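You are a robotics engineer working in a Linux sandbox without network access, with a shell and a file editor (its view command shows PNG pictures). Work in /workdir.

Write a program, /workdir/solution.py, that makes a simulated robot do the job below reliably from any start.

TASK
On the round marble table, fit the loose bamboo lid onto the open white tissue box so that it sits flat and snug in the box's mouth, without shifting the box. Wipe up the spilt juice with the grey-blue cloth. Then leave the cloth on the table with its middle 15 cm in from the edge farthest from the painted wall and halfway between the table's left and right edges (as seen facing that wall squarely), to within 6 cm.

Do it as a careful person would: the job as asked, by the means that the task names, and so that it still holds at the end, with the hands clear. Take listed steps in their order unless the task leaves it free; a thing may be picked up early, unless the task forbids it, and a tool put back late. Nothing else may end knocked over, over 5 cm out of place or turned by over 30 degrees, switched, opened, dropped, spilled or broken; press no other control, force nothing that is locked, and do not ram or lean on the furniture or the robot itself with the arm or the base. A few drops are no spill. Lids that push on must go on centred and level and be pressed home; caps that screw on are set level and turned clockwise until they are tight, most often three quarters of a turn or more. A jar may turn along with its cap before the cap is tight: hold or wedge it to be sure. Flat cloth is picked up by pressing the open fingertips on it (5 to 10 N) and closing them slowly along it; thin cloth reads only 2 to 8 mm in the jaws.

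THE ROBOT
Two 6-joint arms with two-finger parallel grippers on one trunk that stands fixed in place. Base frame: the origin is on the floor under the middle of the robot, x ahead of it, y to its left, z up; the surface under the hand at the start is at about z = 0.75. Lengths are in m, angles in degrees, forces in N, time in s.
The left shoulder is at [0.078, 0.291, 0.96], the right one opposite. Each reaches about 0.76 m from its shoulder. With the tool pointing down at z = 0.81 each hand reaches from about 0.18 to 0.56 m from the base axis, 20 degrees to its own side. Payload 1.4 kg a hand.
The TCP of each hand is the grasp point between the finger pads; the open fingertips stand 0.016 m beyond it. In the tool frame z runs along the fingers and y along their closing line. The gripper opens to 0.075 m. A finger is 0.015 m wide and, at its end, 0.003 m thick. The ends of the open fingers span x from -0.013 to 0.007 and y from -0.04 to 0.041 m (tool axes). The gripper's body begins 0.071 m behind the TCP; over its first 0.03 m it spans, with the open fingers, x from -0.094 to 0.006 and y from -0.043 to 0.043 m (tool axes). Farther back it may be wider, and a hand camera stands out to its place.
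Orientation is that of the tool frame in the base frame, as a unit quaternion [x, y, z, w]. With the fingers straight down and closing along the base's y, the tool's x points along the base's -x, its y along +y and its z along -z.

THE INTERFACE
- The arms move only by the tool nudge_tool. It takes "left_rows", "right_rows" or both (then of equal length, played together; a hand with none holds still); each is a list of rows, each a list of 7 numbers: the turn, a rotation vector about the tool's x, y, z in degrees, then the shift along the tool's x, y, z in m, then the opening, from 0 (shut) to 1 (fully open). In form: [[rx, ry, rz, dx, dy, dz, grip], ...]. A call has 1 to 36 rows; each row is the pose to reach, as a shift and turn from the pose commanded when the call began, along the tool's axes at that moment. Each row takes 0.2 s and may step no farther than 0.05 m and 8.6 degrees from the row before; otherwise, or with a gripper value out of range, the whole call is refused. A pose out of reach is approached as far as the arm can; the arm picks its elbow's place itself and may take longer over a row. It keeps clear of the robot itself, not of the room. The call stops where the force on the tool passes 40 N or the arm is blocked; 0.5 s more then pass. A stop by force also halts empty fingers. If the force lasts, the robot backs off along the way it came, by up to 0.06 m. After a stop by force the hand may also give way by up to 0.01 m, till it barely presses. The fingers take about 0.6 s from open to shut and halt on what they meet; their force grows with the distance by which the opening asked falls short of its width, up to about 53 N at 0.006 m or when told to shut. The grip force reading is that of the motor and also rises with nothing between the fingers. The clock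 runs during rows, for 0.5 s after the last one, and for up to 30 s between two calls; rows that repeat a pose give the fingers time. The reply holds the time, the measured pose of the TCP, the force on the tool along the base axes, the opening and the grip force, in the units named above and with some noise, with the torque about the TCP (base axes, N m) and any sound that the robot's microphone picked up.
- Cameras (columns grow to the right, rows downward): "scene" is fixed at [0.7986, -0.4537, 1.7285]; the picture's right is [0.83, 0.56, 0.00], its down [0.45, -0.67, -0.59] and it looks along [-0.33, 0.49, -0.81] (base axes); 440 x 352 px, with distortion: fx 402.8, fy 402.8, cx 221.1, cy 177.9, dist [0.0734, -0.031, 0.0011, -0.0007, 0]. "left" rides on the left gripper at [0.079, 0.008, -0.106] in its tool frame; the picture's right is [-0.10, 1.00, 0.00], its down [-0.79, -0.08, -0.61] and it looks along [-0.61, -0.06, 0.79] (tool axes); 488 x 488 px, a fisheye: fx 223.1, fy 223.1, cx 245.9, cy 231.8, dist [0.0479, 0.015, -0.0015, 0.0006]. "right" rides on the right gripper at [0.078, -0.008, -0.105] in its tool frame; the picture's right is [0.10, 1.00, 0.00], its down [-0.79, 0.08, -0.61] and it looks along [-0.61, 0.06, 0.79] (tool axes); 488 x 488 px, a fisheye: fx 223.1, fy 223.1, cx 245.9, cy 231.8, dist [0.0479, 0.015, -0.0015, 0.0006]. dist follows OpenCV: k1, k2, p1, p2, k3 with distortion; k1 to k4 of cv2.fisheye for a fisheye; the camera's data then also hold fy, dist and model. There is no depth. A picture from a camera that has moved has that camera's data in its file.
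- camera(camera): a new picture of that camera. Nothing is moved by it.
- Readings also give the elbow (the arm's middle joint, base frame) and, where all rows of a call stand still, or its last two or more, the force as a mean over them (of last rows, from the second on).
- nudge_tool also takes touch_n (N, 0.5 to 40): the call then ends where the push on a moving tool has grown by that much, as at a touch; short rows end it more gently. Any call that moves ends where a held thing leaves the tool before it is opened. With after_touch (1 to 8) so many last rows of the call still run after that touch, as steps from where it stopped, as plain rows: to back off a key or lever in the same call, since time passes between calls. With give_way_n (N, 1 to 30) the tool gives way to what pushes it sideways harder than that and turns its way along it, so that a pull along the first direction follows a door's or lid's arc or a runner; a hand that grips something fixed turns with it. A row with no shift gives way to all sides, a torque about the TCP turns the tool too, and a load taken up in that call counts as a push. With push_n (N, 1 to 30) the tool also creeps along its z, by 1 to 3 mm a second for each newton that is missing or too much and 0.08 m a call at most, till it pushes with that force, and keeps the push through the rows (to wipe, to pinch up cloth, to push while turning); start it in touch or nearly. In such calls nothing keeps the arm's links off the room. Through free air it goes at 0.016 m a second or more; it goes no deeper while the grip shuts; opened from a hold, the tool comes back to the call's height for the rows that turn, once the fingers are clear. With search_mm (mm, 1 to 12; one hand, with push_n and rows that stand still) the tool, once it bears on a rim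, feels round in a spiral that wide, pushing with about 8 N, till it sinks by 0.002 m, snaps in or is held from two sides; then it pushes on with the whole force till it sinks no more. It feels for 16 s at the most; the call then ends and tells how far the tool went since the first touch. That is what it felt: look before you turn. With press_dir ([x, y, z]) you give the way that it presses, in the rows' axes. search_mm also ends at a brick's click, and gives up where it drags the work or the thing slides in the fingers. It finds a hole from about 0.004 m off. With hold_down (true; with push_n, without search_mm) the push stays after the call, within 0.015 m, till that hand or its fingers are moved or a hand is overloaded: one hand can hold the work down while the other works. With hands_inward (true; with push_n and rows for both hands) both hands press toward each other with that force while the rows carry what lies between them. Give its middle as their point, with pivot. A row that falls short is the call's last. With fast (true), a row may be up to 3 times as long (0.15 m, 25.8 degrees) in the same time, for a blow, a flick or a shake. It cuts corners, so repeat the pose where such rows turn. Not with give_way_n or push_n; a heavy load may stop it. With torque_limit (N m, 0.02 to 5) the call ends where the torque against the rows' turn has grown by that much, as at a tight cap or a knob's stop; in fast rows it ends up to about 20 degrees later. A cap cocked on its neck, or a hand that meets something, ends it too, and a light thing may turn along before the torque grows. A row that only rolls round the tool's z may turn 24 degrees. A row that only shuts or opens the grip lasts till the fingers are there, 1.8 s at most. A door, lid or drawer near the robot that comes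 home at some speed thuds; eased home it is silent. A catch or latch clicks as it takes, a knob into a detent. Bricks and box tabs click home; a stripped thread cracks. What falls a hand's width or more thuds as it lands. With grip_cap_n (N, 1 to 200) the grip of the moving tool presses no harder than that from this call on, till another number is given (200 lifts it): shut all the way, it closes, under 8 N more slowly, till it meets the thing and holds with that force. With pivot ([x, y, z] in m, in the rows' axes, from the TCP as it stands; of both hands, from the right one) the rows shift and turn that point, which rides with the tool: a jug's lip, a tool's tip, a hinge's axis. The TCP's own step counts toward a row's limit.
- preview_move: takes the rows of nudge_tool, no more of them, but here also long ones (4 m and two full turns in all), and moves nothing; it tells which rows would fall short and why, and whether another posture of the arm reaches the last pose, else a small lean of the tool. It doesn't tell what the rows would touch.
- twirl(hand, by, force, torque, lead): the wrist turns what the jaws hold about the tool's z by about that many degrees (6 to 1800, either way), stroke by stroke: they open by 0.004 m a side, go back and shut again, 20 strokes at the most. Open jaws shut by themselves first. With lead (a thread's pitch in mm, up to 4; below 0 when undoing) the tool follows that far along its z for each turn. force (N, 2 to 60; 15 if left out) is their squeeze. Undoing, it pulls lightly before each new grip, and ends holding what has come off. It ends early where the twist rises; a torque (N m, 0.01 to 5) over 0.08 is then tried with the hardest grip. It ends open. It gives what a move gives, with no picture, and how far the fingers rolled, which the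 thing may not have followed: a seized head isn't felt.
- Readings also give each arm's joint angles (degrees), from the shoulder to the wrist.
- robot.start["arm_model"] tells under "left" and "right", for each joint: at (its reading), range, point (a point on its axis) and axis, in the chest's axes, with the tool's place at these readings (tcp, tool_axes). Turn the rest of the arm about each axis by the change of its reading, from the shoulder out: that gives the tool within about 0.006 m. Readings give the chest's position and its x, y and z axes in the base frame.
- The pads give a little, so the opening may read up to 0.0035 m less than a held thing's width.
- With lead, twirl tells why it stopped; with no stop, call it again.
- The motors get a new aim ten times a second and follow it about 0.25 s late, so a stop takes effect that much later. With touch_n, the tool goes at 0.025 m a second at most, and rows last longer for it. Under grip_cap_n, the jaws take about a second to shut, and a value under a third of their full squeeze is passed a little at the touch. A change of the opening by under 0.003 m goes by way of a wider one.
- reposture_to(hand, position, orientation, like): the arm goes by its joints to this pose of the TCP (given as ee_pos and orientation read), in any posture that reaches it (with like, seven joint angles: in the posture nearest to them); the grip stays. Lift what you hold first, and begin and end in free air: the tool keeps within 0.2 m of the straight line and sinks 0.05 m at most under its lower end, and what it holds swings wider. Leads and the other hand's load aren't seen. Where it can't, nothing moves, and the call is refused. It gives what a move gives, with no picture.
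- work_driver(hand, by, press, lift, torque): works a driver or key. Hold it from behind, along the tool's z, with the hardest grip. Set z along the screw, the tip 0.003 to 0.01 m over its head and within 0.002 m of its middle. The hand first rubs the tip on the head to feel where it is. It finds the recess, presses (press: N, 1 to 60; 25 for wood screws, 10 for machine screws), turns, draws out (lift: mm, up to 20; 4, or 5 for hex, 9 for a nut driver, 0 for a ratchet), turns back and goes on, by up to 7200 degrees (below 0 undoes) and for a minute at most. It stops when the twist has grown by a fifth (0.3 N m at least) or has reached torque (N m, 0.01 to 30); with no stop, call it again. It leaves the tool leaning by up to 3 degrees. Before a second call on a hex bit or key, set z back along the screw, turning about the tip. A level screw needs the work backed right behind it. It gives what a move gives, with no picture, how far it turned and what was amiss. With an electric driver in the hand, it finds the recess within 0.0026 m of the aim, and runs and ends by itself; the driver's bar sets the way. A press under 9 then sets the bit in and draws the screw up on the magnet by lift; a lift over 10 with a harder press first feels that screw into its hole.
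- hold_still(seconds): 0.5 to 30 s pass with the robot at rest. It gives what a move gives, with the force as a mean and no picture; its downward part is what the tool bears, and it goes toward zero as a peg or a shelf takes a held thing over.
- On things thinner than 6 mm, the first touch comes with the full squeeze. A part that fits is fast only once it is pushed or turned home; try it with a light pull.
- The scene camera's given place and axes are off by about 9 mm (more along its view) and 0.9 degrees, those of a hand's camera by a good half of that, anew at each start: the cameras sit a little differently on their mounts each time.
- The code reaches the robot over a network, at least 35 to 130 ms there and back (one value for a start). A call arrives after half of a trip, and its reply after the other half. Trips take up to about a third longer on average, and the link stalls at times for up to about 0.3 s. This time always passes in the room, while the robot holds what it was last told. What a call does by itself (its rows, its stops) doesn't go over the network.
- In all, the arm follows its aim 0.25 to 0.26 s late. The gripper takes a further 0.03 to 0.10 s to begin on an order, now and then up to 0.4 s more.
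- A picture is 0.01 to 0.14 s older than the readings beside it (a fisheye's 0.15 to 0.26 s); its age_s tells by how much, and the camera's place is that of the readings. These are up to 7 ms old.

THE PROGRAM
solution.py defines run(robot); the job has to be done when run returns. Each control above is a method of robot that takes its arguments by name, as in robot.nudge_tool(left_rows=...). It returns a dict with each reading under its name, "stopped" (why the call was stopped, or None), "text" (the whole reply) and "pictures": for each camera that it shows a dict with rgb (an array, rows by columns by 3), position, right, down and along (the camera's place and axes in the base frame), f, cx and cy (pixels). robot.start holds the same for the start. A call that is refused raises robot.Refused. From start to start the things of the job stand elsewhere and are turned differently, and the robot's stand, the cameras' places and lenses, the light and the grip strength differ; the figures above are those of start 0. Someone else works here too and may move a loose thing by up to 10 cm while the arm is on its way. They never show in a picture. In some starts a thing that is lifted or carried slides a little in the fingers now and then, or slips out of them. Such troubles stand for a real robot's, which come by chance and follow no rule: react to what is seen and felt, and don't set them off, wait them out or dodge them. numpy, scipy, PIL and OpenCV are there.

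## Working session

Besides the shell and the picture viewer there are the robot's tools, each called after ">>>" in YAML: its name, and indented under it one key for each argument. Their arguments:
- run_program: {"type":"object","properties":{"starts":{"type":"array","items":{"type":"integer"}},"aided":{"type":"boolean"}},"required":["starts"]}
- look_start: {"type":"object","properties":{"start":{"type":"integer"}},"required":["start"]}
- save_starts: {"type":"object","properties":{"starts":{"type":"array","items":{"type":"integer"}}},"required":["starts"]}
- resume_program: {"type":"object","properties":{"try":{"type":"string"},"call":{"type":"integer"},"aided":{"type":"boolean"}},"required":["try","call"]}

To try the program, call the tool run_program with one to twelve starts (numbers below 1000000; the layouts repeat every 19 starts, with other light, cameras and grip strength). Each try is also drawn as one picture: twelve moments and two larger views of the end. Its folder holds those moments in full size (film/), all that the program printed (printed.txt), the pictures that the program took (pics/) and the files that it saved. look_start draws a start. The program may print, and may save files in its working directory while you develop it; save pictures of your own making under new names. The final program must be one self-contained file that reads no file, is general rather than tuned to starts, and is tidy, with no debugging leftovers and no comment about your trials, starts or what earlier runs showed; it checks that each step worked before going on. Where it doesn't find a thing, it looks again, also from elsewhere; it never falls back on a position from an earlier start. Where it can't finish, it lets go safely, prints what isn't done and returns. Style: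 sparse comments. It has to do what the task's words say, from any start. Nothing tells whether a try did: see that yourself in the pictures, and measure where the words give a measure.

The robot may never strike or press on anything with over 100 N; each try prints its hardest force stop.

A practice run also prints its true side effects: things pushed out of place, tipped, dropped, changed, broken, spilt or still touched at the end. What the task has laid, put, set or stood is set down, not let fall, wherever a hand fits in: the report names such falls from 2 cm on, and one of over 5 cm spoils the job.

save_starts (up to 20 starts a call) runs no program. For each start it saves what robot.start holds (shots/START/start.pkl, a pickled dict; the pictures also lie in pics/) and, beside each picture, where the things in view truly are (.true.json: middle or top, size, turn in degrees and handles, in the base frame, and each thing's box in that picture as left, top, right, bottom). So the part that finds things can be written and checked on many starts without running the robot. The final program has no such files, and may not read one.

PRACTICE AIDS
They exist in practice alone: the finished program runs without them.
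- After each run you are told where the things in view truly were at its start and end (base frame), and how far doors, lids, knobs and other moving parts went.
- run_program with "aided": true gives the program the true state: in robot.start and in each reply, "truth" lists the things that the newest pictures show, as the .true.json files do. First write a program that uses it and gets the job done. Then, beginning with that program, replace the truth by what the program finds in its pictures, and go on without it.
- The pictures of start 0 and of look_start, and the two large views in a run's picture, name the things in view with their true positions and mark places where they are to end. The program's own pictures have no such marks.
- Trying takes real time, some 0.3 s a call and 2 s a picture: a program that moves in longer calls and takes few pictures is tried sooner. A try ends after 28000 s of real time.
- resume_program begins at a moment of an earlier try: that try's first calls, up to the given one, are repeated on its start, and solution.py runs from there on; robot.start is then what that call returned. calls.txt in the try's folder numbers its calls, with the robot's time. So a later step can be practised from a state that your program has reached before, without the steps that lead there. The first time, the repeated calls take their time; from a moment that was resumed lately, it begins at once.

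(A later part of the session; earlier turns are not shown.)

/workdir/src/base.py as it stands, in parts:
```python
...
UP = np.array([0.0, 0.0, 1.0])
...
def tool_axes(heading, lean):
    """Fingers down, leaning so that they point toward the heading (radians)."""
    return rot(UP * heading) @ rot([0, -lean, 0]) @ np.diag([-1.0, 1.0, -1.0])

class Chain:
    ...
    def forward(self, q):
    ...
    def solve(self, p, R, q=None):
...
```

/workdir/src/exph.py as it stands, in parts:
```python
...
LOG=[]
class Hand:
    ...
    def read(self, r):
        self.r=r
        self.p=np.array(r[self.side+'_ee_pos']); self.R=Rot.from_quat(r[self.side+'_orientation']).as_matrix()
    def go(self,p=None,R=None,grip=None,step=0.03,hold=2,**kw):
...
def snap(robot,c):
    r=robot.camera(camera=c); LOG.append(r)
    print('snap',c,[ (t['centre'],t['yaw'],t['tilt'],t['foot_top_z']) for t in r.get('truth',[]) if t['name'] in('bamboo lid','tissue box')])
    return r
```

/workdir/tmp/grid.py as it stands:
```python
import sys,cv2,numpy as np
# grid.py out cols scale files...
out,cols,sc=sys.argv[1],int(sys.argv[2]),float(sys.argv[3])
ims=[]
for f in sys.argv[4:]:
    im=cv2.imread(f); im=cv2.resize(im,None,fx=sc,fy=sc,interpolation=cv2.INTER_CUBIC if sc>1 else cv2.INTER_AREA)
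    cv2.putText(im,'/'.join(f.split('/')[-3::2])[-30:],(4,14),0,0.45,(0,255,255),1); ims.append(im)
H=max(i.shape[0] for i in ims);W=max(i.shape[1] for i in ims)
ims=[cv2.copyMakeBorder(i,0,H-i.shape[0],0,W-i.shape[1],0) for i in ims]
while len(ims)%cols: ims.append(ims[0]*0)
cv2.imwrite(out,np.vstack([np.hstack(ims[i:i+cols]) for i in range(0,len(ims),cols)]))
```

View /workdir/tmp/g.png

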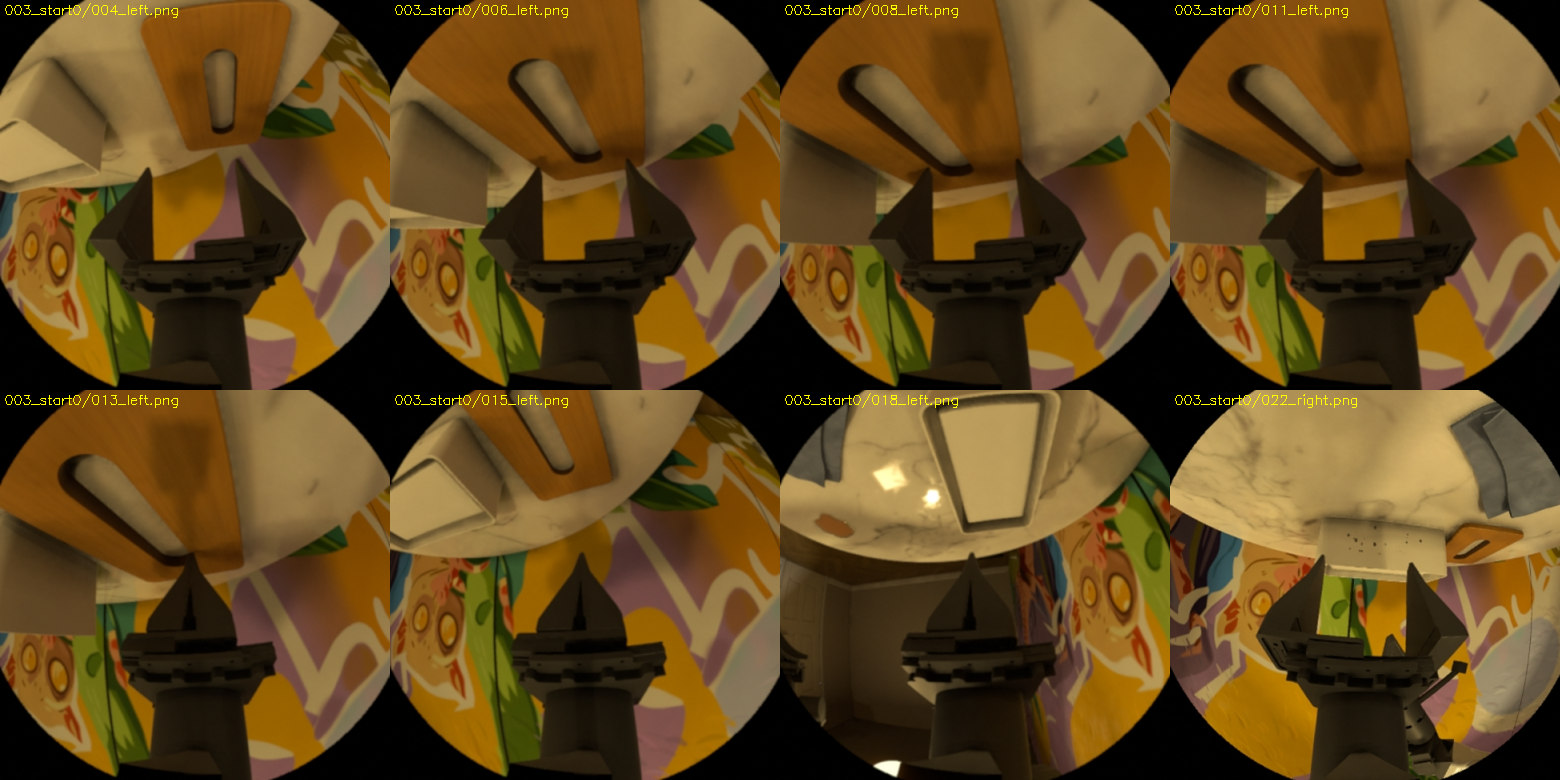

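```bash
cd /workdir; cat > tmp/a.py <<'E'
exec(open('src/base.py').read());exec(open('src/cam.py').read());exec(open('tmp/util.py').read())
np.set_printoptions(precision=2,suppress=True,linewidth=220,formatter={'float':lambda x:'%6.2f'%x})
s=pickle.load(open('shots/0/start.pkl','rb'))
C=Chain(s['arm_model']['left'],np.array(s['chest position']))
L=pickle.load(open('runs/003_start0/log.pkl','rb'))
pq=pc=None
for r in L:
    if r.get('side')!='left': continue
    if r['stopped']: print(r['stopped'],r['text'])
    j=np.radians(r['left_joint angles'])[C.use]
    p=np.array(r['left_ee_pos']);R=Rot.from_quat(r['left_orientation']).as_matrix()
    q,_=C.solve(p,R,j); qc,_=C.solve(r['cp'],r['cR'],j)
    if pq is not None: print('dcmd',np.degrees(qc-pc),'dq',np.degrees(q-pq),'lag',np.degrees(qc-q),'fk',(C.forward(j)[0]-p)*1000)
    pq,pc=q,qc
E
python3 tmp/a.py
```

```text
dcmd [  0.00   7.99   6.06 -14.04   0.00   0.00] dq [ -0.08   7.71   5.36 -13.51  -0.08  -0.00] lag [ -0.06   0.45   0.71  -0.83   0.65   0.36] fk [ -0.01  -0.23   0.05]
stopped in row 10 (left hand): the force on the tool changed by as much as was asked; the commanded pose now lies on the row's line, as far along as the tool got time: 9.9
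left_ee_pos: [0.494, 0.3233, 0.7805]
left_orientation: [-0.37, 0.878, 0.111, 0.282]
left_contact_force: [-0.6, -0.5, -0.3]
left_torque: [0.01, -0.04, 0.0]
left_opening: 0.075
left_finger_force: 0.0
left_joint angles: [2.6, 34.8, 0.0, 110.9, 8.5, 114.9, 42.5]
left_elbow: [0.231, 0.2907, 1.1774]
right_ee_pos: [0.2989, -0.2498, 0.9984]
right_orientation: [0.001, 1.0, -0.003, -0.004]
right_contact_force: [-0.3, 1.3, 0.0]
right_torque: [0.02, -0.01, 0.01]
right_opening: 0.0751
right_finger_force: 0.0
right_joint angles: [10.2, 3.9, 0.0, 96.5, 80.2, 90.3, 10.3]
right_elbow: [0.0978, -0.2947, 1.2233]
left joints allow a turn about the tool's z of: [170.0, -70.0]
chest position: [0.0, 0.0, 0.9601]
chest axes: [[1.0, 0.0, 0.0], [0.0, 1.0, 0.0], [0.0, 0.0, 1.0]]
stopped in row 10 (left hand): the force on the tool changed by as much as was asked; the commanded pose now lies on the row's line, as far along as the tool got
dcmd [ -0.00   6.71   1.69  -8.41   0.00  -0.00] dq [  0.11   3.03   1.34  -4.93   0.20   0.13] lag [ -0.17   4.13   1.06  -4.32   0.45   0.23] fk [ -0.16   0.10  -0.07]
dcmd [  0.17  -4.57  -1.18   4.87  -0.45  -0.23] dq [ -0.04  -0.03   0.00   0.01  -0.02  -0.04] lag [  0.04  -0.41  -0.12   0.54   0.02   0.04] fk [ -0.55  -0.19  -0.40]
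dcmd [  0.00   0.00   0.00   0.00   0.00   0.00] dq [ -0.01  -0.00   0.00  -0.01  -0.01  -0.01] lag [  0.06  -0.41  -0.12   0.55   0.02   0.06] fk [ -0.55  -0.29  -0.40]
dcmd [ -0.00 -14.35 -16.31  30.65  -0.00  -0.00] dq [ -0.06 -14.48 -15.36  30.50  -0.07   0.01] lag [  0.12  -0.27  -1.07   0.70   0.09   0.04] fk [  0.07   0.21   0.06]
dcmd [ 11.31  25.49 -42.29  11.61 -42.19 -68.77] dq [ 11.18  24.56 -42.97  12.30 -41.86 -68.38] lag [  0.26   0.66  -0.39   0.01  -0.24  -0.35] fk [ -0.10  -0.12   0.26]
dcmd [ -0.00  -0.27   9.55  -9.25  -0.00  -0.01] dq [  0.04   0.05   8.41  -8.60  -0.01   0.02] lag [  0.22   0.33   0.75  -0.64  -0.23  -0.38] fk [  0.03   0.35  -0.21]
dcmd [  0.00   0.91   5.26  -6.18   0.00   0.00] dq [  0.01   1.10   5.26  -6.23  -0.01  -0.12] lag [  0.20   0.15   0.75  -0.59  -0.22  -0.27] fk [ -0.04  -0.54   0.65]
dcmd [ -0.22   1.76  -5.40   3.66  -0.11  -0.19] dq [ -0.10   1.10  -3.74   2.58  -0.08  -0.18] lag [  0.09   0.81  -0.91   0.49  -0.25  -0.27] fk [  0.07  -0.41  -0.01]
dcmd [  0.11  -1.07   1.89  -0.82   0.05   0.09] dq [  0.07  -0.18   1.05  -0.51  -0.02   0.06] lag [  0.12  -0.08  -0.07   0.18  -0.17  -0.25] fk [  0.01   0.44  -0.65]
dcmd [  0.11  -1.10   1.94  -0.86   0.06   0.10] dq [  0.05  -0.20   1.98  -0.46   0.07  -0.05] lag [  0.19  -0.99  -0.11  -0.22  -0.18  -0.11] fk [  0.35  -0.39   0.39]
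dcmd [  0.11  -1.06   1.85  -0.83   0.06   0.10] dq [  0.02  -1.42   1.88  -0.83  -0.04   0.04] lag [  0.28  -0.62  -0.13  -0.22  -0.09  -0.05] fk [ -0.21   0.08  -0.58]
dcmd [  0.11  -1.03   1.79  -0.79   0.06   0.10] dq [  0.06  -0.75   1.60  -0.64   0.04   0.01] lag [  0.33  -0.90   0.06  -0.37  -0.08   0.04] fk [ -0.05  -0.46   0.01]
dcmd [ -0.11   1.01  -1.74   0.74  -0.05  -0.10] dq [  0.01  -0.05  -0.47  -0.08   0.05   0.05] lag [  0.21   0.15  -1.20   0.45  -0.19  -0.10] fk [  0.23  -0.55   0.64]
dcmd [ -0.11   1.05  -1.82   0.80  -0.06  -0.10] dq [ -0.04   0.35  -2.11   0.80  -0.07  -0.11] lag [  0.14   0.85  -0.91   0.44  -0.17  -0.09] fk [ -0.11   0.23  -0.02]
dcmd [ -0.90  -0.42   0.69  -0.02  -0.46  -0.81] dq [ -0.52  -0.00   0.12  -0.07  -0.19  -0.58] lag [ -0.24   0.43  -0.35   0.50  -0.44  -0.31] fk [  0.04   0.00   0.09]
dcmd [  0.45   0.21  -0.36   0.02   0.23   0.40] dq [  0.17   0.05  -0.02  -0.06  -0.07   0.03] lag [  0.04   0.60  -0.69   0.58  -0.14   0.06] fk [ -0.27  -0.01  -0.20]
dcmd [  0.45   0.22  -0.35   0.01   0.23   0.40] dq [  0.21   0.12  -0.26   0.23  -0.02   0.08] lag [  0.28   0.70  -0.78   0.36   0.11   0.37] fk [ -0.38   0.10  -0.30]
dcmd [  0.45   0.25  -0.42   0.06   0.23   0.40] dq [  0.53   0.23  -0.52  -0.06   0.10   0.40] lag [  0.20   0.72  -0.68   0.49   0.23   0.37] fk [  0.01  -0.04  -0.39]
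dcmd [  0.44   0.25  -0.43   0.06   0.23   0.40] dq [  0.43   0.46  -0.75   0.18   0.01   0.45] lag [  0.21   0.51  -0.36   0.37   0.45   0.32] fk [ -0.33  -0.32  -0.62]
dcmd [ -0.44  -0.24   0.39  -0.04  -0.23  -0.40] dq [ -0.19  -0.01   0.05  -0.06   0.05   0.02] lag [ -0.04   0.28  -0.02   0.39   0.17  -0.09] fk [ -0.35  -0.38  -0.42]
dcmd [ -0.45  -0.23   0.38  -0.03  -0.23  -0.40] dq [ -0.27   0.01  -0.07   0.11   0.02  -0.12] lag [ -0.22   0.03   0.42   0.25  -0.08  -0.36] fk [ -0.07  -0.12  -0.52]
dcmd [ -0.00  -0.27  -1.36   1.62   0.00  -0.00] dq [ -0.01  -0.10  -0.41   1.37  -0.02  -0.05] lag [ -0.21  -0.13  -0.52   0.49  -0.06  -0.31] fk [  0.16  -0.24  -0.06]
dcmd [ -0.00   0.14   0.66  -0.79  -0.00  -0.00] dq [ -0.03   0.04  -0.09  -0.18   0.08  -0.01] lag [ -0.19  -0.03   0.23  -0.12  -0.15  -0.30] fk [  0.38   0.19   0.00]
dcmd [ -0.00   0.13   0.68  -0.82   0.00  -0.00] dq [  0.01   0.01   0.80  -0.82   0.01   0.01] lag [ -0.20   0.09   0.11  -0.12  -0.15  -0.31] fk [  0.01   0.38  -0.05]
dcmd [ -0.00   0.15   0.66  -0.80  -0.00   0.00] dq [ -0.09   0.18   0.08  -0.39  -0.18  -0.06] lag [ -0.11   0.05   0.68  -0.53   0.03  -0.25] fk [ -0.12   0.06  -0.27]
dcmd [ -0.00   0.16   0.64  -0.80  -0.00  -0.00] dq [  0.01  -0.01   0.75  -0.74   0.01   0.01] lag [ -0.12   0.22   0.57  -0.59   0.02  -0.27] fk [  0.41   0.06   0.47]
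dcmd [  0.00  -0.17  -0.61   0.77   0.00   0.00] dq [  0.05  -0.15   0.24  -0.11   0.13   0.01] lag [ -0.18   0.19  -0.28   0.29  -0.11  -0.28] fk [  0.15   0.25   0.16]
dcmd [  0.00  -0.15  -0.65   0.80   0.00   0.00] dq [  0.01   0.02  -0.61   0.73   0.04   0.03] lag [ -0.19   0.02  -0.32   0.37  -0.15  -0.30] fk [ -0.22   0.37  -0.27]
dcmd [  0.94   0.79  -1.99   2.13   2.98  -0.69] dq [  0.45   0.37  -2.31   2.26   2.42  -0.52] lag [  0.31   0.44   0.00   0.24   0.41  -0.47] fk [ -0.04   0.00   0.38]
dcmd [ -0.94  -0.77   1.94  -2.09  -2.98   0.68] dq [ -0.44  -0.09   1.75  -1.71  -2.17   0.04] lag [ -0.19  -0.23   0.19  -0.14  -0.40   0.18] fk [  0.18   0.40   0.24]
dcmd [ -0.94  -0.69   1.91  -2.15  -2.98   0.75] dq [ -1.09  -0.02   1.54  -1.74  -3.16   0.68] lag [ -0.04  -0.91   0.56  -0.55  -0.22   0.24] fk [ -0.05   0.01  -0.73]
dcmd [  0.94   0.69  -1.91   2.15   2.97  -0.75] dq [  0.49   0.15  -1.74   2.24   2.29  -0.36] lag [  0.41  -0.37   0.40  -0.64   0.46  -0.14] fk [  0.14   0.27   0.16]
dcmd [ -0.23   3.18  -6.50   6.17  -0.73   0.16] dq [  0.12   2.14  -5.96   5.18  -0.13  -0.05] lag [  0.06   0.67  -0.14   0.35  -0.14   0.06] fk [  0.16   0.51  -0.27]
dcmd [  0.23  -3.19   6.52  -6.18   0.73  -0.16] dq [  0.07  -1.46   6.22  -5.64   0.46  -0.11] lag [  0.22  -1.06   0.17  -0.19   0.13   0.01] fk [  0.16   0.12   0.64]
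dcmd [  0.24  -2.77   5.82  -5.89   0.74  -0.20] dq [  0.26  -2.79   5.36  -5.18   0.65  -0.01] lag [  0.20  -1.04   0.63  -0.90   0.23  -0.18] fk [  0.24  -0.50   0.71]
dcmd [ -0.24   2.74  -5.76   5.84  -0.74   0.20] dq [ -0.12   0.80  -4.89   4.63  -0.44  -0.03] lag [  0.08   0.89  -0.24   0.31  -0.07   0.05] fk [ -0.13  -0.47  -0.26]
dcmd [  0.31  -0.61   1.19  -1.40   1.72   2.94] dq [  0.21   0.03   0.71  -0.93   1.40   2.57] lag [  0.19   0.25   0.24  -0.16   0.25   0.41] fk [ -0.15  -0.43   0.08]
dcmd [ -0.31   0.63  -1.23   1.42  -1.72  -2.94] dq [ -0.14   0.42  -0.86   1.39  -1.12  -2.08] lag [  0.02   0.45  -0.12  -0.13  -0.35  -0.44] fk [  0.13   0.15   0.07]
dcmd [ -0.30   0.73  -1.42   1.62  -1.68  -2.99] dq [ -0.16   0.73  -1.37   1.27  -1.66  -2.97] lag [ -0.12   0.45  -0.17   0.22  -0.36  -0.46] fk [ -0.50  -0.40  -0.57]
dcmd [  0.30  -0.71   1.38  -1.58   1.67   2.98] dq [  0.17   0.00   0.78  -1.07   1.14   2.26] lag [  0.02  -0.26   0.43  -0.30   0.18   0.26] fk [  0.18   0.24  -0.05]
```

```bash
cd /workdir; cat > src/exp2.py <<'E'
def run(robot):
    T={t['name']:t for t in robot.start['truth']}
    L=Hand(robot,'left'); Rr=Hand(robot,'right')
    r=Rr.go([0.3,-0.25,1.0],tool_axes(0,0))
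    for h in [0.1,0.04,0.04]:
        lid=np.array(T['bamboo lid']['centre']); y=np.radians(T['bamboo lid']['yaw'])
        u=np.array([np.cos(y),np.sin(y),0]);v=np.cross(UP,u)
        R=tool_axes(y,np.radians(35))
        g=lid-0.025*u-0.039*v; g[2]=0.767
        L.go(g+[0,0,h],R); T.update({t['name']:t for t in snap(robot,'left')['truth']})
    L.go(g+[0,0,-0.025],R,step=0.003,touch_n=4); snap(robot,'left')
    L.go(grip=0,hold=5); snap(robot,'left')
    L.go(L.cp+[0,0,0.15]); snap(robot,'left')
    box=np.array(T['mouth']['top']); y=-np.pi/4
    u=np.array([np.cos(y),np.sin(y),0]);v=np.cross(UP,u)
    R=tool_axes(y,np.radians(35))
    g=box-0.025*u-0.039*v
    L.go(g+[0,0,0.12],R); snap(robot,'left')
    Rr.go([0.45,-0.1,0.95],tool_axes(0.8,0.5))
    Rr.go([0.53,0.0,0.86],tool_axes(0.8,0.75)); snap(robot,'right')
    L.go(g+[0,0,0.08],R); snap(robot,'left');snap(robot,'right')
    L.go(g+[0,0,0.045],R); snap(robot,'left');snap(robot,'right');snap(robot,'scene')
    pickle.dump(LOG,open('log.pkl','wb'))
E
cat src/base.py src/exph.py src/exp2.py > solution.py
```

```text
(no output)
```

>>> run_program:
  starts: [0]
  aided: true

```text
start 0: the program ran to its end; ended at 27 s after 25 calls; force stops 0; side effects: none; picture: runs/004_start0/film.png
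truly, at the start (base frame, m): bamboo lid middle [0.479, 0.371, 0.756], turned 46.0 degrees; mouth top [0.63, 0.148, 0.827], turned -45.0 degrees; microfibre cloth middle [0.338, 0.052, 0.757], its own corners [[0.42, -0.021, 0.772], [0.443, -0.016, 0.753], [0.441, -0.018, 0.757], [0.416, -0.021, 0.757]], 26% lying open; round marble table top [0.568, 0.073, 0.75], turned -45.0 degrees; tissue middle [0.628, 0.146, 0.818], its own corners [[0.532, 0.182, 0.818], [0.665, 0.051, 0.818], [0.665, 0.051, 0.819], [0.532, 0.182, 0.819]], 55% lying open; tissue stack middle [0.63, 0.148, 0.786], turned -45.0 degrees; tissue box middle [0.63, 0.148, 0.791], turned -45.0 degrees
truly, at the end (base frame, m): bamboo lid middle [0.479, 0.371, 0.756], turned 46.0 degrees; mouth top [0.63, 0.148, 0.827], turned -45.0 degrees; microfibre cloth middle [0.338, 0.052, 0.757], its own corners [[0.42, -0.021, 0.772], [0.443, -0.016, 0.753], [0.441, -0.018, 0.757], [0.416, -0.021, 0.757]], 26% lying open; round marble table top [0.568, 0.073, 0.75], turned -45.0 degrees; tissue middle [0.628, 0.146, 0.818], its own corners [[0.532, 0.182, 0.818], [0.665, 0.051, 0.818], [0.665, 0.051, 0.819], [0.532, 0.182, 0.819]], 55% lying open; tissue stack middle [0.63, 0.148, 0.786], turned -45.0 degrees; tissue box middle [0.63, 0.148, 0.791], turned -45.0 degrees
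 op 0.075 0.0 None []
snap left [([0.479, 0.371, 0.756], 46.0, 0, [0.75, 0.763]), ([0.63, 0.148, 0.791], -45.0, 0, [0.75, 0.832])]
left go [0.4897 0.3259 0.742 ] err mm [ 0.3 -3.  64.5] deg [-0.37  0.29 -0.67] F [-1.3, -0.2, -0.7] op 0.075 0.1 stopped in row 3 (left hand): the force on the tool changed by as much as was asked; the commanded pose now lies on the row's line, as far along as the tool got ["stopped in row 3 (left hand): the force on the tool changed by as much as was asked; the commanded pose now lies on the row's line, as far along as the tool got"]
snap left [([0.479, 0.371, 0.756], 46.0, 0, [0.75, 0.763]), ([0.63, 0.148, 0.791], -45.0, 0, [0.75, 0.832])]
left go [0.49   0.3229 0.8065] err mm [ 0.5 -0.3  0.3] deg [ 0.07 -0.09 -0.11] F [0.9, 0.4, -1.2] op 0.0001 37.6 None []
snap left [([0.479, 0.371, 0.756], 46.0, 0, [0.75, 0.763]), ([0.63, 0.148, 0.791], -45.0, 0, [0.75, 0.832])]
left go [0.49   0.3229 0.9565] err mm [-1.9  1.1 -5.5] deg [0.   0.28 0.02] F [0.3, 0.3, -3.4] op 0.0001 37.8 None []
snap left [([0.479, 0.371, 0.756], 46.0, 0, [0.75, 0.763]), ([0.63, 0.148, 0.791], -45.0, 0, [0.75, 0.832])]
left go [0.5847 0.1381 0.947 ] err mm [1.  3.  7.8] deg [-0.16 -1.02  0.85] F [-6.8, 0.2, -1.9] op 0.0001 38.0 None []
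snap left [([0.479, 0.371, 0.756], 46.0, 0, [0.75, 0.763]), ([0.63, 0.148, 0.791], -45.0, 0, [0.75, 0.832])]
right go [ 0.45 -0.1   0.95] err mm [-3.6 -3.  -3.8] deg [-0.69  0.65 -0.53] F [-3.2, -2.1, -1.5] op 0.0751 0.0 None []
right go [0.53 0.   0.86] err mm [-1.3 -3.5 -2.2] deg [-0.42  0.3  -0.16] F [-4.4, -2.4, 0.6] op 0.0751 0.1 None []
snap right [([0.479, 0.371, 0.756], 46.0, 0, [0.75, 0.763]), ([0.63, 0.148, 0.791], -45.0, 0, [0.75, 0.832])]
left go [0.5847 0.1381 0.907 ] err mm [ 2.5  2.8 10.3] deg [-0.12 -0.92  0.84] F [1.6, -0.3, 0.9] op 0.0001 37.9 None []
snap left [([0.479, 0.371, 0.756], 46.0, 0, [0.75, 0.763]), ([0.63, 0.148, 0.791], -45.0, 0, [0.75, 0.832])]
snap right [([0.479, 0.371, 0.756], 46.0, 0, [0.75, 0.763]), ([0.63, 0.148, 0.791], -45.0, 0, [0.75, 0.832])]
left go [0.5847 0.1381 0.872 ] err mm [ 3.5  2.6 11.1] deg [-0.16 -1.02  0.85] F [1.4, -0.1, 1.5] op 0.0001 38.0 None []
snap left [([0.479, 0.371, 0.756], 46.0, 0, [0.75, 0.763]), ([0.63, 0.148, 0.791], -45.0, 0, [0.75, 0.832])]
snap right [([0.479, 0.371, 0.756], 46.0, 0, [0.75, 0.763]), ([0.63, 0.148, 0.791], -45.0, 0, [0.75, 0.832])]
snap scene [([0.479, 0.371, 0.756], 46.0, 0, [0.75, 0.763]), ([0.63, 0.148, 0.791], -45.0, 0, [0.75, 0.832])]
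```

```bash
cd /workdir; python3 tmp/grid.py tmp/g.png 4 1 $(ls runs/004_start0/pics/*.png | grep -v 000_ | tail -12)
```

```text
(no output)
```

View /workdir/tmp/g.png

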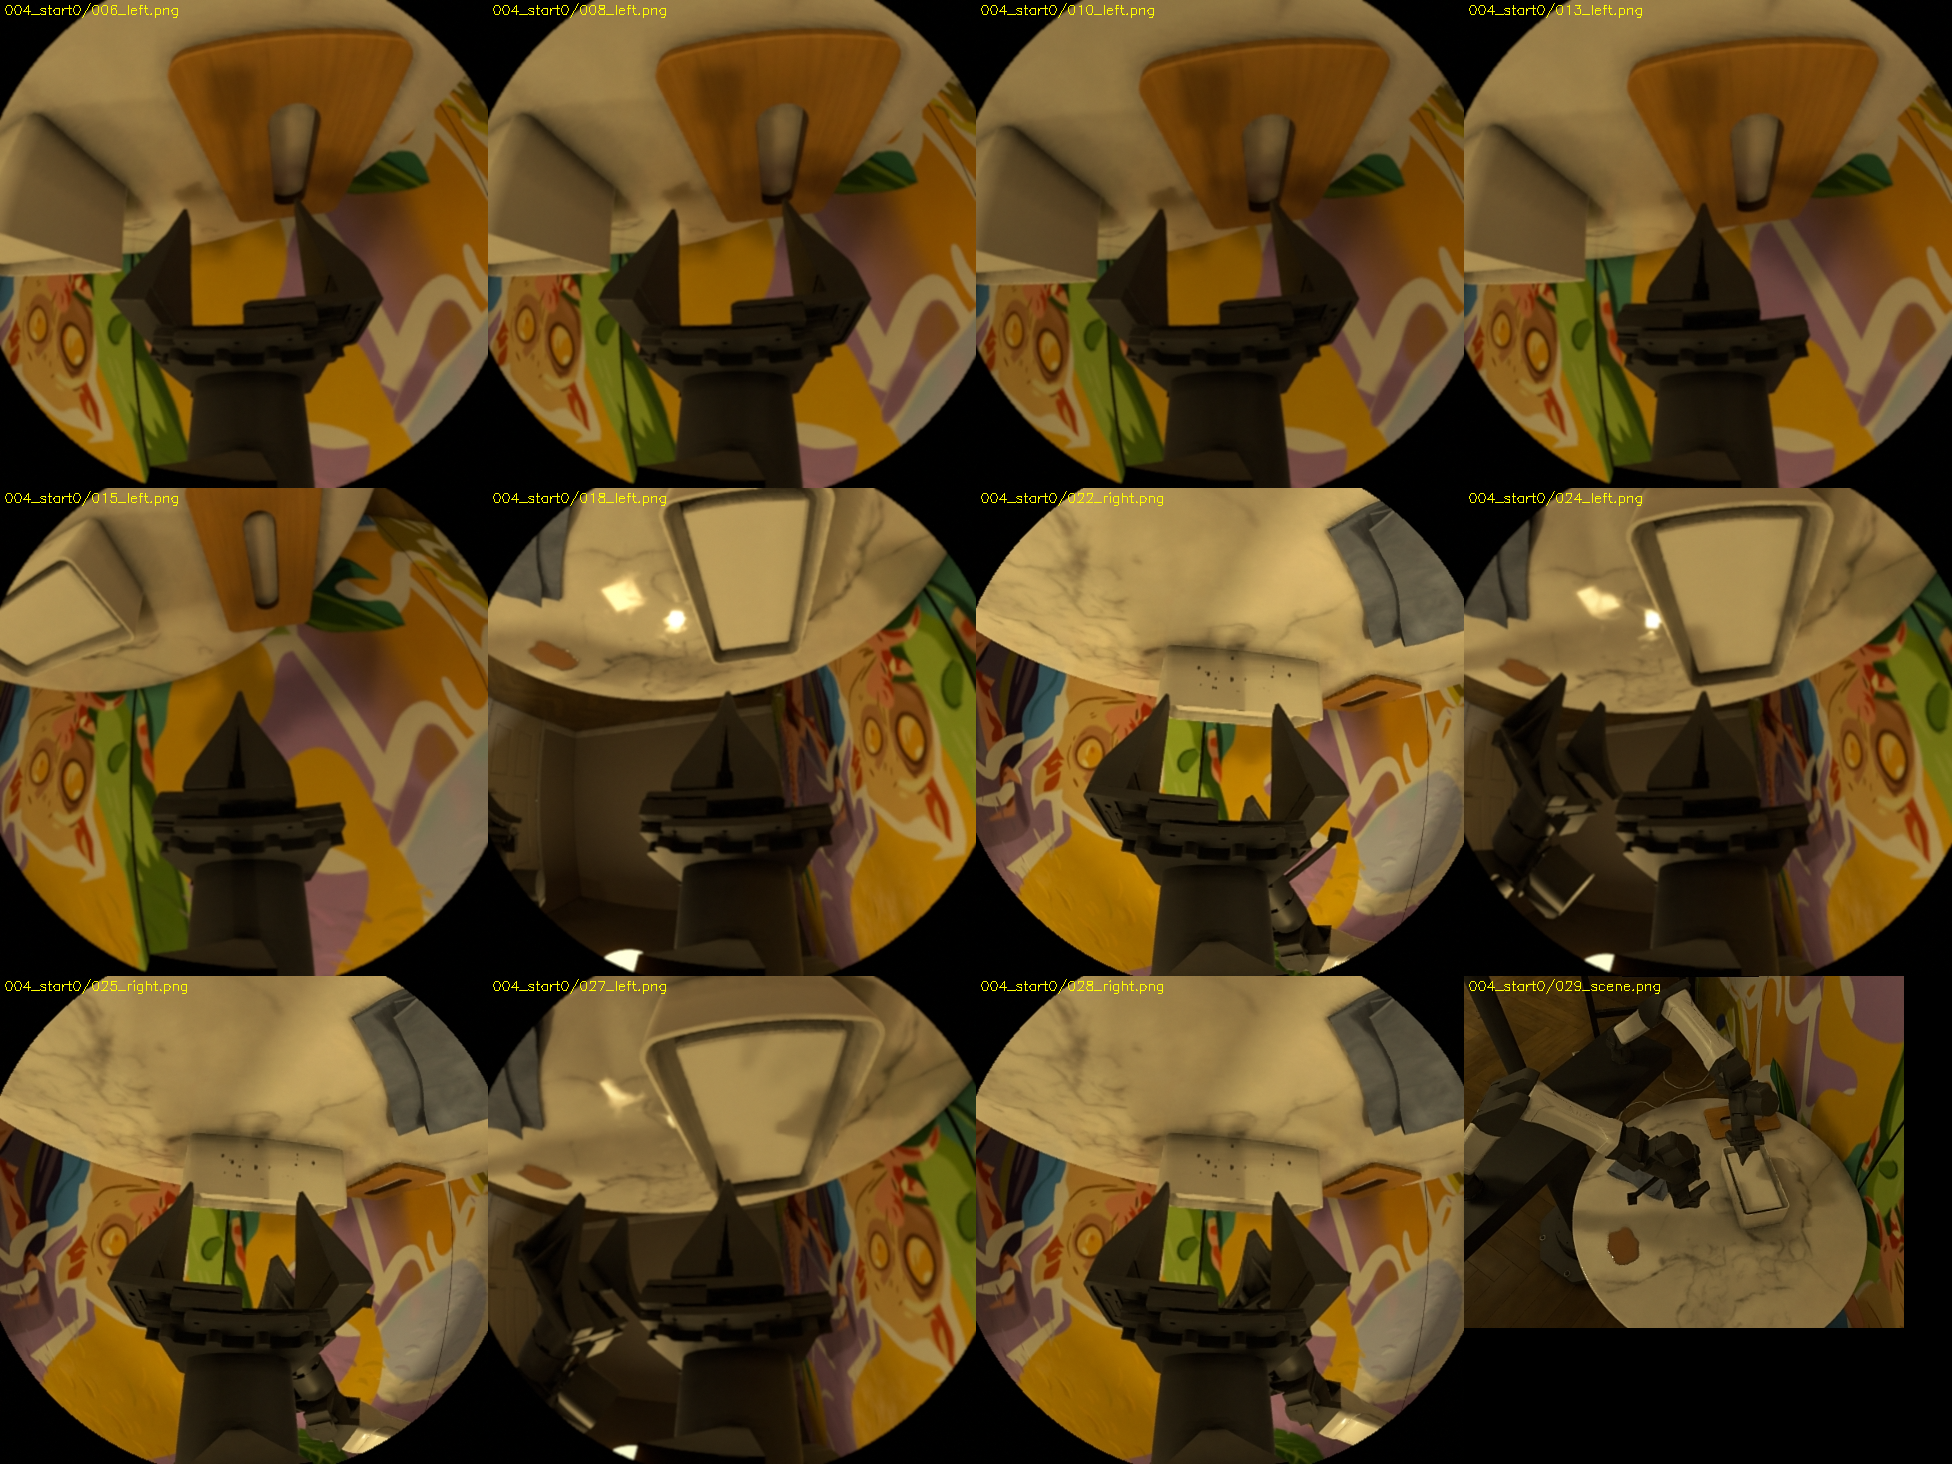

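```bash
cd /workdir; python3 - <<'E'
s=open('src/exp2.py').read()
s=s.replace("    L.go(g+[0,0,-0.025],R,step=0.003,touch_n=4); snap(robot,'left')\n","    for h in [0.01,0,-0.01,-0.02,-0.03]: L.go(g+[0,0,h],R,step=0.005)\n    snap(robot,'left'); L.go(g+[0,0,-0.01]) \n")
open('src/exp2.py','w').write(s)
E
cat src/base.py src/exph.py src/exp2.py > solution.py
```

```text
(no output)
```

>>> run_program:
  starts: [0]
  aided: true

```text
start 0: the program ran to its end; ended at 36 s after 30 calls; force stops 0; side effects: none; picture: runs/005_start0/film.png
truly, at the start (base frame, m): bamboo lid middle [0.479, 0.371, 0.756], turned 46.0 degrees; mouth top [0.63, 0.148, 0.827], turned -45.0 degrees; microfibre cloth middle [0.338, 0.052, 0.757], its own corners [[0.42, -0.021, 0.772], [0.443, -0.016, 0.753], [0.441, -0.018, 0.757], [0.416, -0.021, 0.757]], 26% lying open; round marble table top [0.568, 0.073, 0.75], turned -45.0 degrees; tissue middle [0.628, 0.146, 0.818], its own corners [[0.532, 0.182, 0.818], [0.665, 0.051, 0.818], [0.665, 0.051, 0.819], [0.532, 0.182, 0.819]], 55% lying open; tissue stack middle [0.63, 0.148, 0.786], turned -45.0 degrees; tissue box middle [0.63, 0.148, 0.791], turned -45.0 degrees
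truly, at the end (base frame, m): bamboo lid middle [0.469, 0.368, 0.756], turned 43.0 degrees; mouth top [0.63, 0.148, 0.827], turned -45.0 degrees; microfibre cloth middle [0.338, 0.052, 0.757], its own corners [[0.42, -0.021, 0.772], [0.443, -0.016, 0.753], [0.441, -0.018, 0.757], [0.416, -0.021, 0.757]], 26% lying open; round marble table top [0.568, 0.073, 0.75], turned -45.0 degrees; tissue middle [0.628, 0.146, 0.818], its own corners [[0.532, 0.182, 0.818], [0.665, 0.051, 0.818], [0.665, 0.051, 0.819], [0.532, 0.182, 0.819]], 55% lying open; tissue stack middle [0.63, 0.148, 0.786], turned -45.0 degrees; tissue box middle [0.63, 0.148, 0.791], turned -45.0 degrees
t go [0.4897 0.3259 0.747 ] err mm [ 3.2 -2.  19.3] deg [-0.25 -0.72 -0.51] F [-4.8, -0.4, 12.5] op 0.0747 0.1 None []
left go [0.4897 0.3259 0.737 ] err mm [ 3.1 -2.2 28.8] deg [ 0.08 -0.66 -0.81] F [-11.0, -0.8, 17.7] op 0.0745 0.1 None []
snap left [([0.479, 0.371, 0.756], 46.0, 0, [0.75, 0.763]), ([0.63, 0.148, 0.791], -45.0, 0, [0.75, 0.832])]
left go [0.4897 0.3259 0.757 ] err mm [ 3.  -2.1 10.1] deg [ 0.14 -0.52 -0.76] F [-2.8, -0.6, 5.0] op 0.0748 0.1 None []
left go [0.4897 0.3259 0.757 ] err mm [ 4.  -1.9 10.2] deg [ 0.04 -1.03 -0.21] F [-4.1, -0.9, 5.1] op 0.0462 52.7 None []
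snap left [([0.483, 0.37, 0.756], 45.0, 0, [0.75, 0.763]), ([0.63, 0.148, 0.791], -45.0, 0, [0.75, 0.832])]
left go [0.4897 0.3259 0.907 ] err mm [-0.6 -1.3 -7.8] deg [-0.17  0.69 -0.16] F [-0.1, -0.4, -0.3] op 0.0001 38.8 stopped in row 8 (left hand): the held thing left the tool; the commanded pose is now the measured one ['stopped in row 8 (left hand): the held thing left the tool; the commanded pose is now the measured one']
snap left [([0.469, 0.368, 0.756], 43.0, 0, [0.75, 0.763]), ([0.63, 0.148, 0.791], -45.0, 0, [0.75, 0.832])]
left go [0.5847 0.1381 0.947 ] err mm [-0.6  3.1  4.4] deg [-0.23 -0.6   0.79] F [-7.0, 1.6, -2.6] op 0.0001 39.0 None []
snap left [([0.469, 0.368, 0.756], 43.0, 0, [0.75, 0.763]), ([0.63, 0.148, 0.791], -45.0, 0, [0.75, 0.832])]
right go [ 0.45 -0.1   0.95] err mm [-2.7 -4.3 -1.5] deg [-0.32  0.41 -0.57] F [-2.1, -1.1, -1.6] op 0.0751 0.0 None []
right go [0.53 0.   0.86] err mm [-2.8 -4.3 -3.5] deg [-0.69  0.58 -0.1 ] F [-5.4, -3.3, -0.5] op 0.0751 0.1 None []
snap right [([0.469, 0.368, 0.756], 43.0, 0, [0.75, 0.763]), ([0.63, 0.148, 0.791], -45.0, 0, [0.75, 0.832])]
left go [0.5847 0.1381 0.907 ] err mm [1.7 1.7 9.9] deg [-0.16 -0.71  0.4 ] F [1.1, 0.0, 1.6] op 0.0001 39.8 None []
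snap left [([0.469, 0.368, 0.756], 43.0, 0, [0.75, 0.763]), ([0.63, 0.148, 0.791], -45.0, 0, [0.75, 0.832])]
snap right [([0.469, 0.368, 0.756], 43.0, 0, [0.75, 0.763]), ([0.63, 0.148, 0.791], -45.0, 0, [0.75, 0.832])]
left go [0.5847 0.1381 0.872 ] err mm [ 1.6  2.2 10. ] deg [-0.04 -0.72  0.47] F [-0.1, 0.6, 1.6] op 0.0001 39.5 None []
snap left [([0.469, 0.368, 0.756], 43.0, 0, [0.75, 0.763]), ([0.63, 0.148, 0.791], -45.0, 0, [0.75, 0.832])]
snap right [([0.469, 0.368, 0.756], 43.0, 0, [0.75, 0.763]), ([0.63, 0.148, 0.791], -45.0, 0, [0.75, 0.832])]
snap scene [([0.469, 0.368, 0.756], 43.0, 0, [0.75, 0.763]), ([0.63, 0.148, 0.791], -45.0, 0, [0.75, 0.832])]
```

```bash
cd /workdir; cut -c1-170 runs/005_start0/printed.txt | head -20; python3 tmp/grid.py tmp/g.png 4 1 $(ls runs/005_start0/pics/*.png | grep -v 000_ | tail -12)
```

```text
right go [ 0.3  -0.25  1.  ] err mm [-0.9  0.3 -1.5] deg [-0.34  0.34 -0.11] F [2.7, 1.4, 1.2] op 0.0751 0.1 None []
left go [0.4897 0.3259 0.867 ] err mm [-0.9 -2.4  0.5] deg [-0.37  0.29 -0.67] F [-2.3, 0.0, 1.4] op 0.075 0.0 None []
snap left [([0.479, 0.371, 0.756], 46.0, 0, [0.75, 0.763]), ([0.63, 0.148, 0.791], -45.0, 0, [0.75, 0.832])]
left go [0.4897 0.3259 0.807 ] err mm [ 2.8 -2.4  6.8] deg [-0.36 -0.37 -0.62] F [1.3, -0.2, 2.6] op 0.075 0.0 None []
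snap left [([0.479, 0.371, 0.756], 46.0, 0, [0.75, 0.763]), ([0.63, 0.148, 0.791], -45.0, 0, [0.75, 0.832])]
left go [0.4897 0.3259 0.807 ] err mm [ 2.7 -2.4  6.7] deg [-0.41 -0.24 -0.65] F [0.1, -0.9, 2.0] op 0.075 0.0 None []
snap left [([0.479, 0.371, 0.756], 46.0, 0, [0.75, 0.763]), ([0.63, 0.148, 0.791], -45.0, 0, [0.75, 0.832])]
left go [0.4897 0.3259 0.777 ] err mm [ 2.7 -2.2  5.3] deg [-0.43 -0.28 -0.5 ] F [-0.3, 0.3, 1.4] op 0.075 0.1 None []
left go [0.4897 0.3259 0.767 ] err mm [ 2.9 -2.   4.9] deg [-0.29 -0.34 -0.49] F [0.5, 0.2, 1.0] op 0.075 0.0 None []
left go [0.4897 0.3259 0.757 ] err mm [ 3.  -2.2 10.2] deg [-0.29 -0.62 -0.5 ] F [-1.3, -0.2, 6.1] op 0.075 0.0 None []
left go [0.4897 0.3259 0.747 ] err mm [ 3.2 -2.  19.3] deg [-0.25 -0.72 -0.51] F [-4.8, -0.4, 12.5] op 0.0747 0.1 None []
left go [0.4897 0.3259 0.737 ] err mm [ 3.1 -2.2 28.8] deg [ 0.08 -0.66 -0.81] F [-11.0, -0.8, 17.7] op 0.0745 0.1 None []
snap left [([0.479, 0.371, 0.756], 46.0, 0, [0.75, 0.763]), ([0.63, 0.148, 0.791], -45.0, 0, [0.75, 0.832])]
left go [0.4897 0.3259 0.757 ] err mm [ 3.  -2.1 10.1] deg [ 0.14 -0.52 -0.76] F [-2.8, -0.6, 5.0] op 0.0748 0.1 None []
left go [0.4897 0.3259 0.757 ] err mm [ 4.  -1.9 10.2] deg [ 0.04 -1.03 -0.21] F [-4.1, -0.9, 5.1] op 0.0462 52.7 None []
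snap left [([0.483, 0.37, 0.756], 45.0, 0, [0.75, 0.763]), ([0.63, 0.148, 0.791], -45.0, 0, [0.75, 0.832])]
left go [0.4897 0.3259 0.907 ] err mm [-0.6 -1.3 -7.8] deg [-0.17  0.69 -0.16] F [-0.1, -0.4, -0.3] op 0.0001 38.8 stopped in row 8 (left hand): the held thing left the t
snap left [([0.469, 0.368, 0.756], 43.0, 0, [0.75, 0.763]), ([0.63, 0.148, 0.791], -45.0, 0, [0.75, 0.832])]
left go [0.5847 0.1381 0.947 ] err mm [-0.6  3.1  4.4] deg [-0.23 -0.6   0.79] F [-7.0, 1.6, -2.6] op 0.0001 39.0 None []
snap left [([0.469, 0.368, 0.756], 43.0, 0, [0.75, 0.763]), ([0.63, 0.148, 0.791], -45.0, 0, [0.75, 0.832])]
```

View /workdir/tmp/g.png

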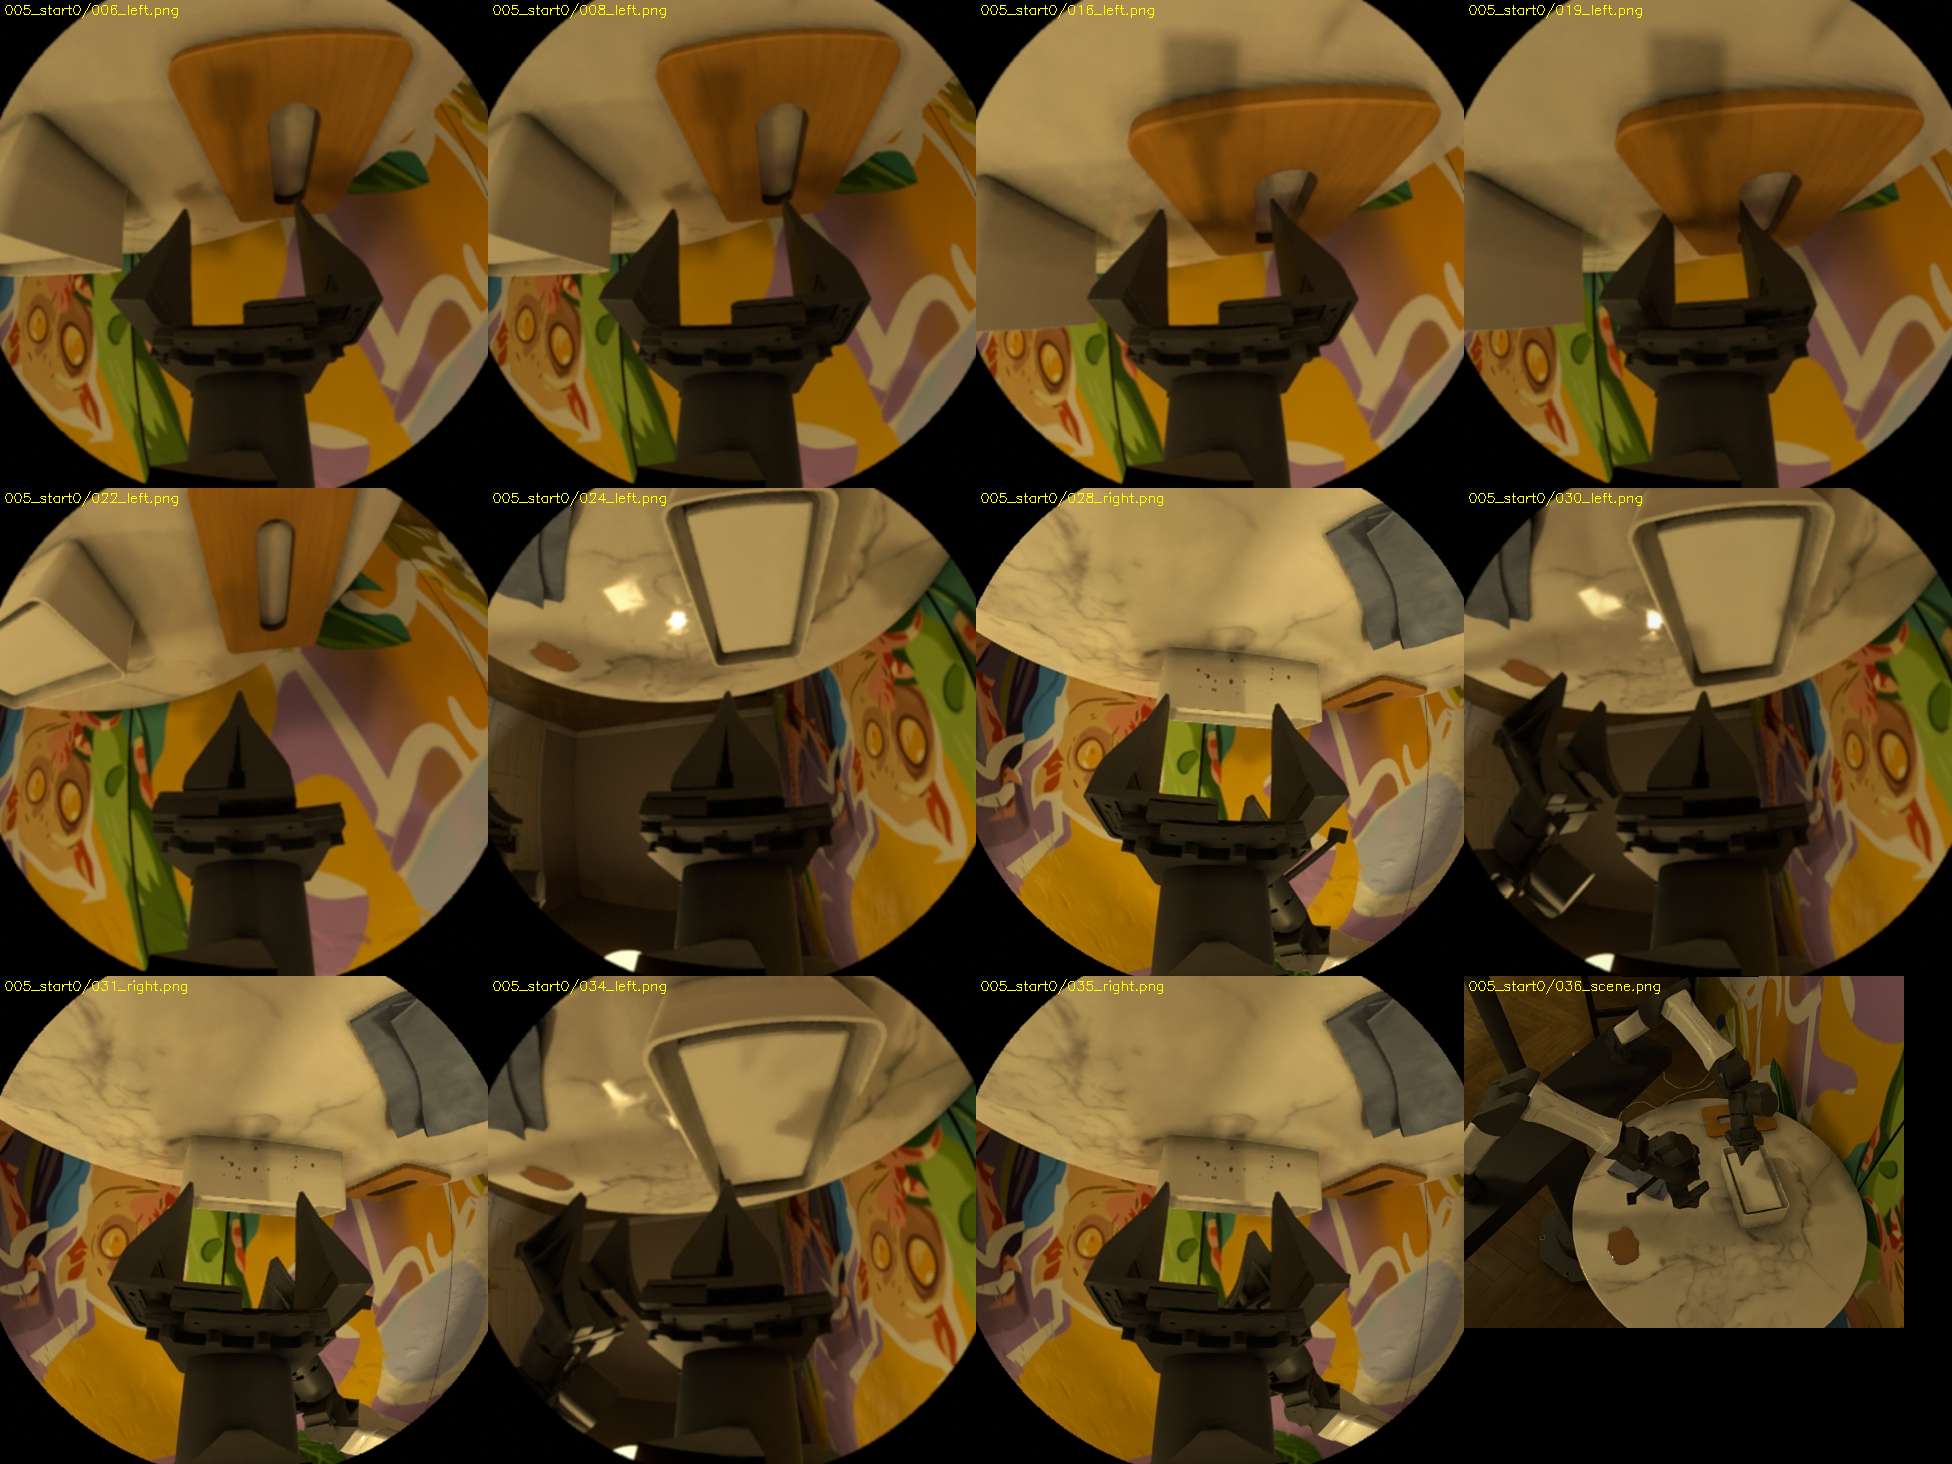

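```bash
cd /workdir; sed -n 12,20p runs/005_start0/calls.txt; cat > src/exp3.py <<'E'
def run(robot):
    L=Hand(robot,'left'); Rr=Hand(robot,'right'); L.grip=0
    for k in range(10):
        L.go(L.cp+[0,0,0.008],step=0.004); snap(robot,'left')
    snap(robot,'scene')
    pickle.dump(LOG,open('log.pkl','wb'))
E
cat src/base.py src/exph.py src/exp3.py > solution.py
```

```text
12 17.2 s nudge_tool
13 17.3 s camera
14 18.6 s nudge_tool
15 20.6 s nudge_tool
16 20.7 s camera
17 23.0 s nudge_tool
18 23.1 s camera
19 27.3 s nudge_tool
20 27.4 s camera
```

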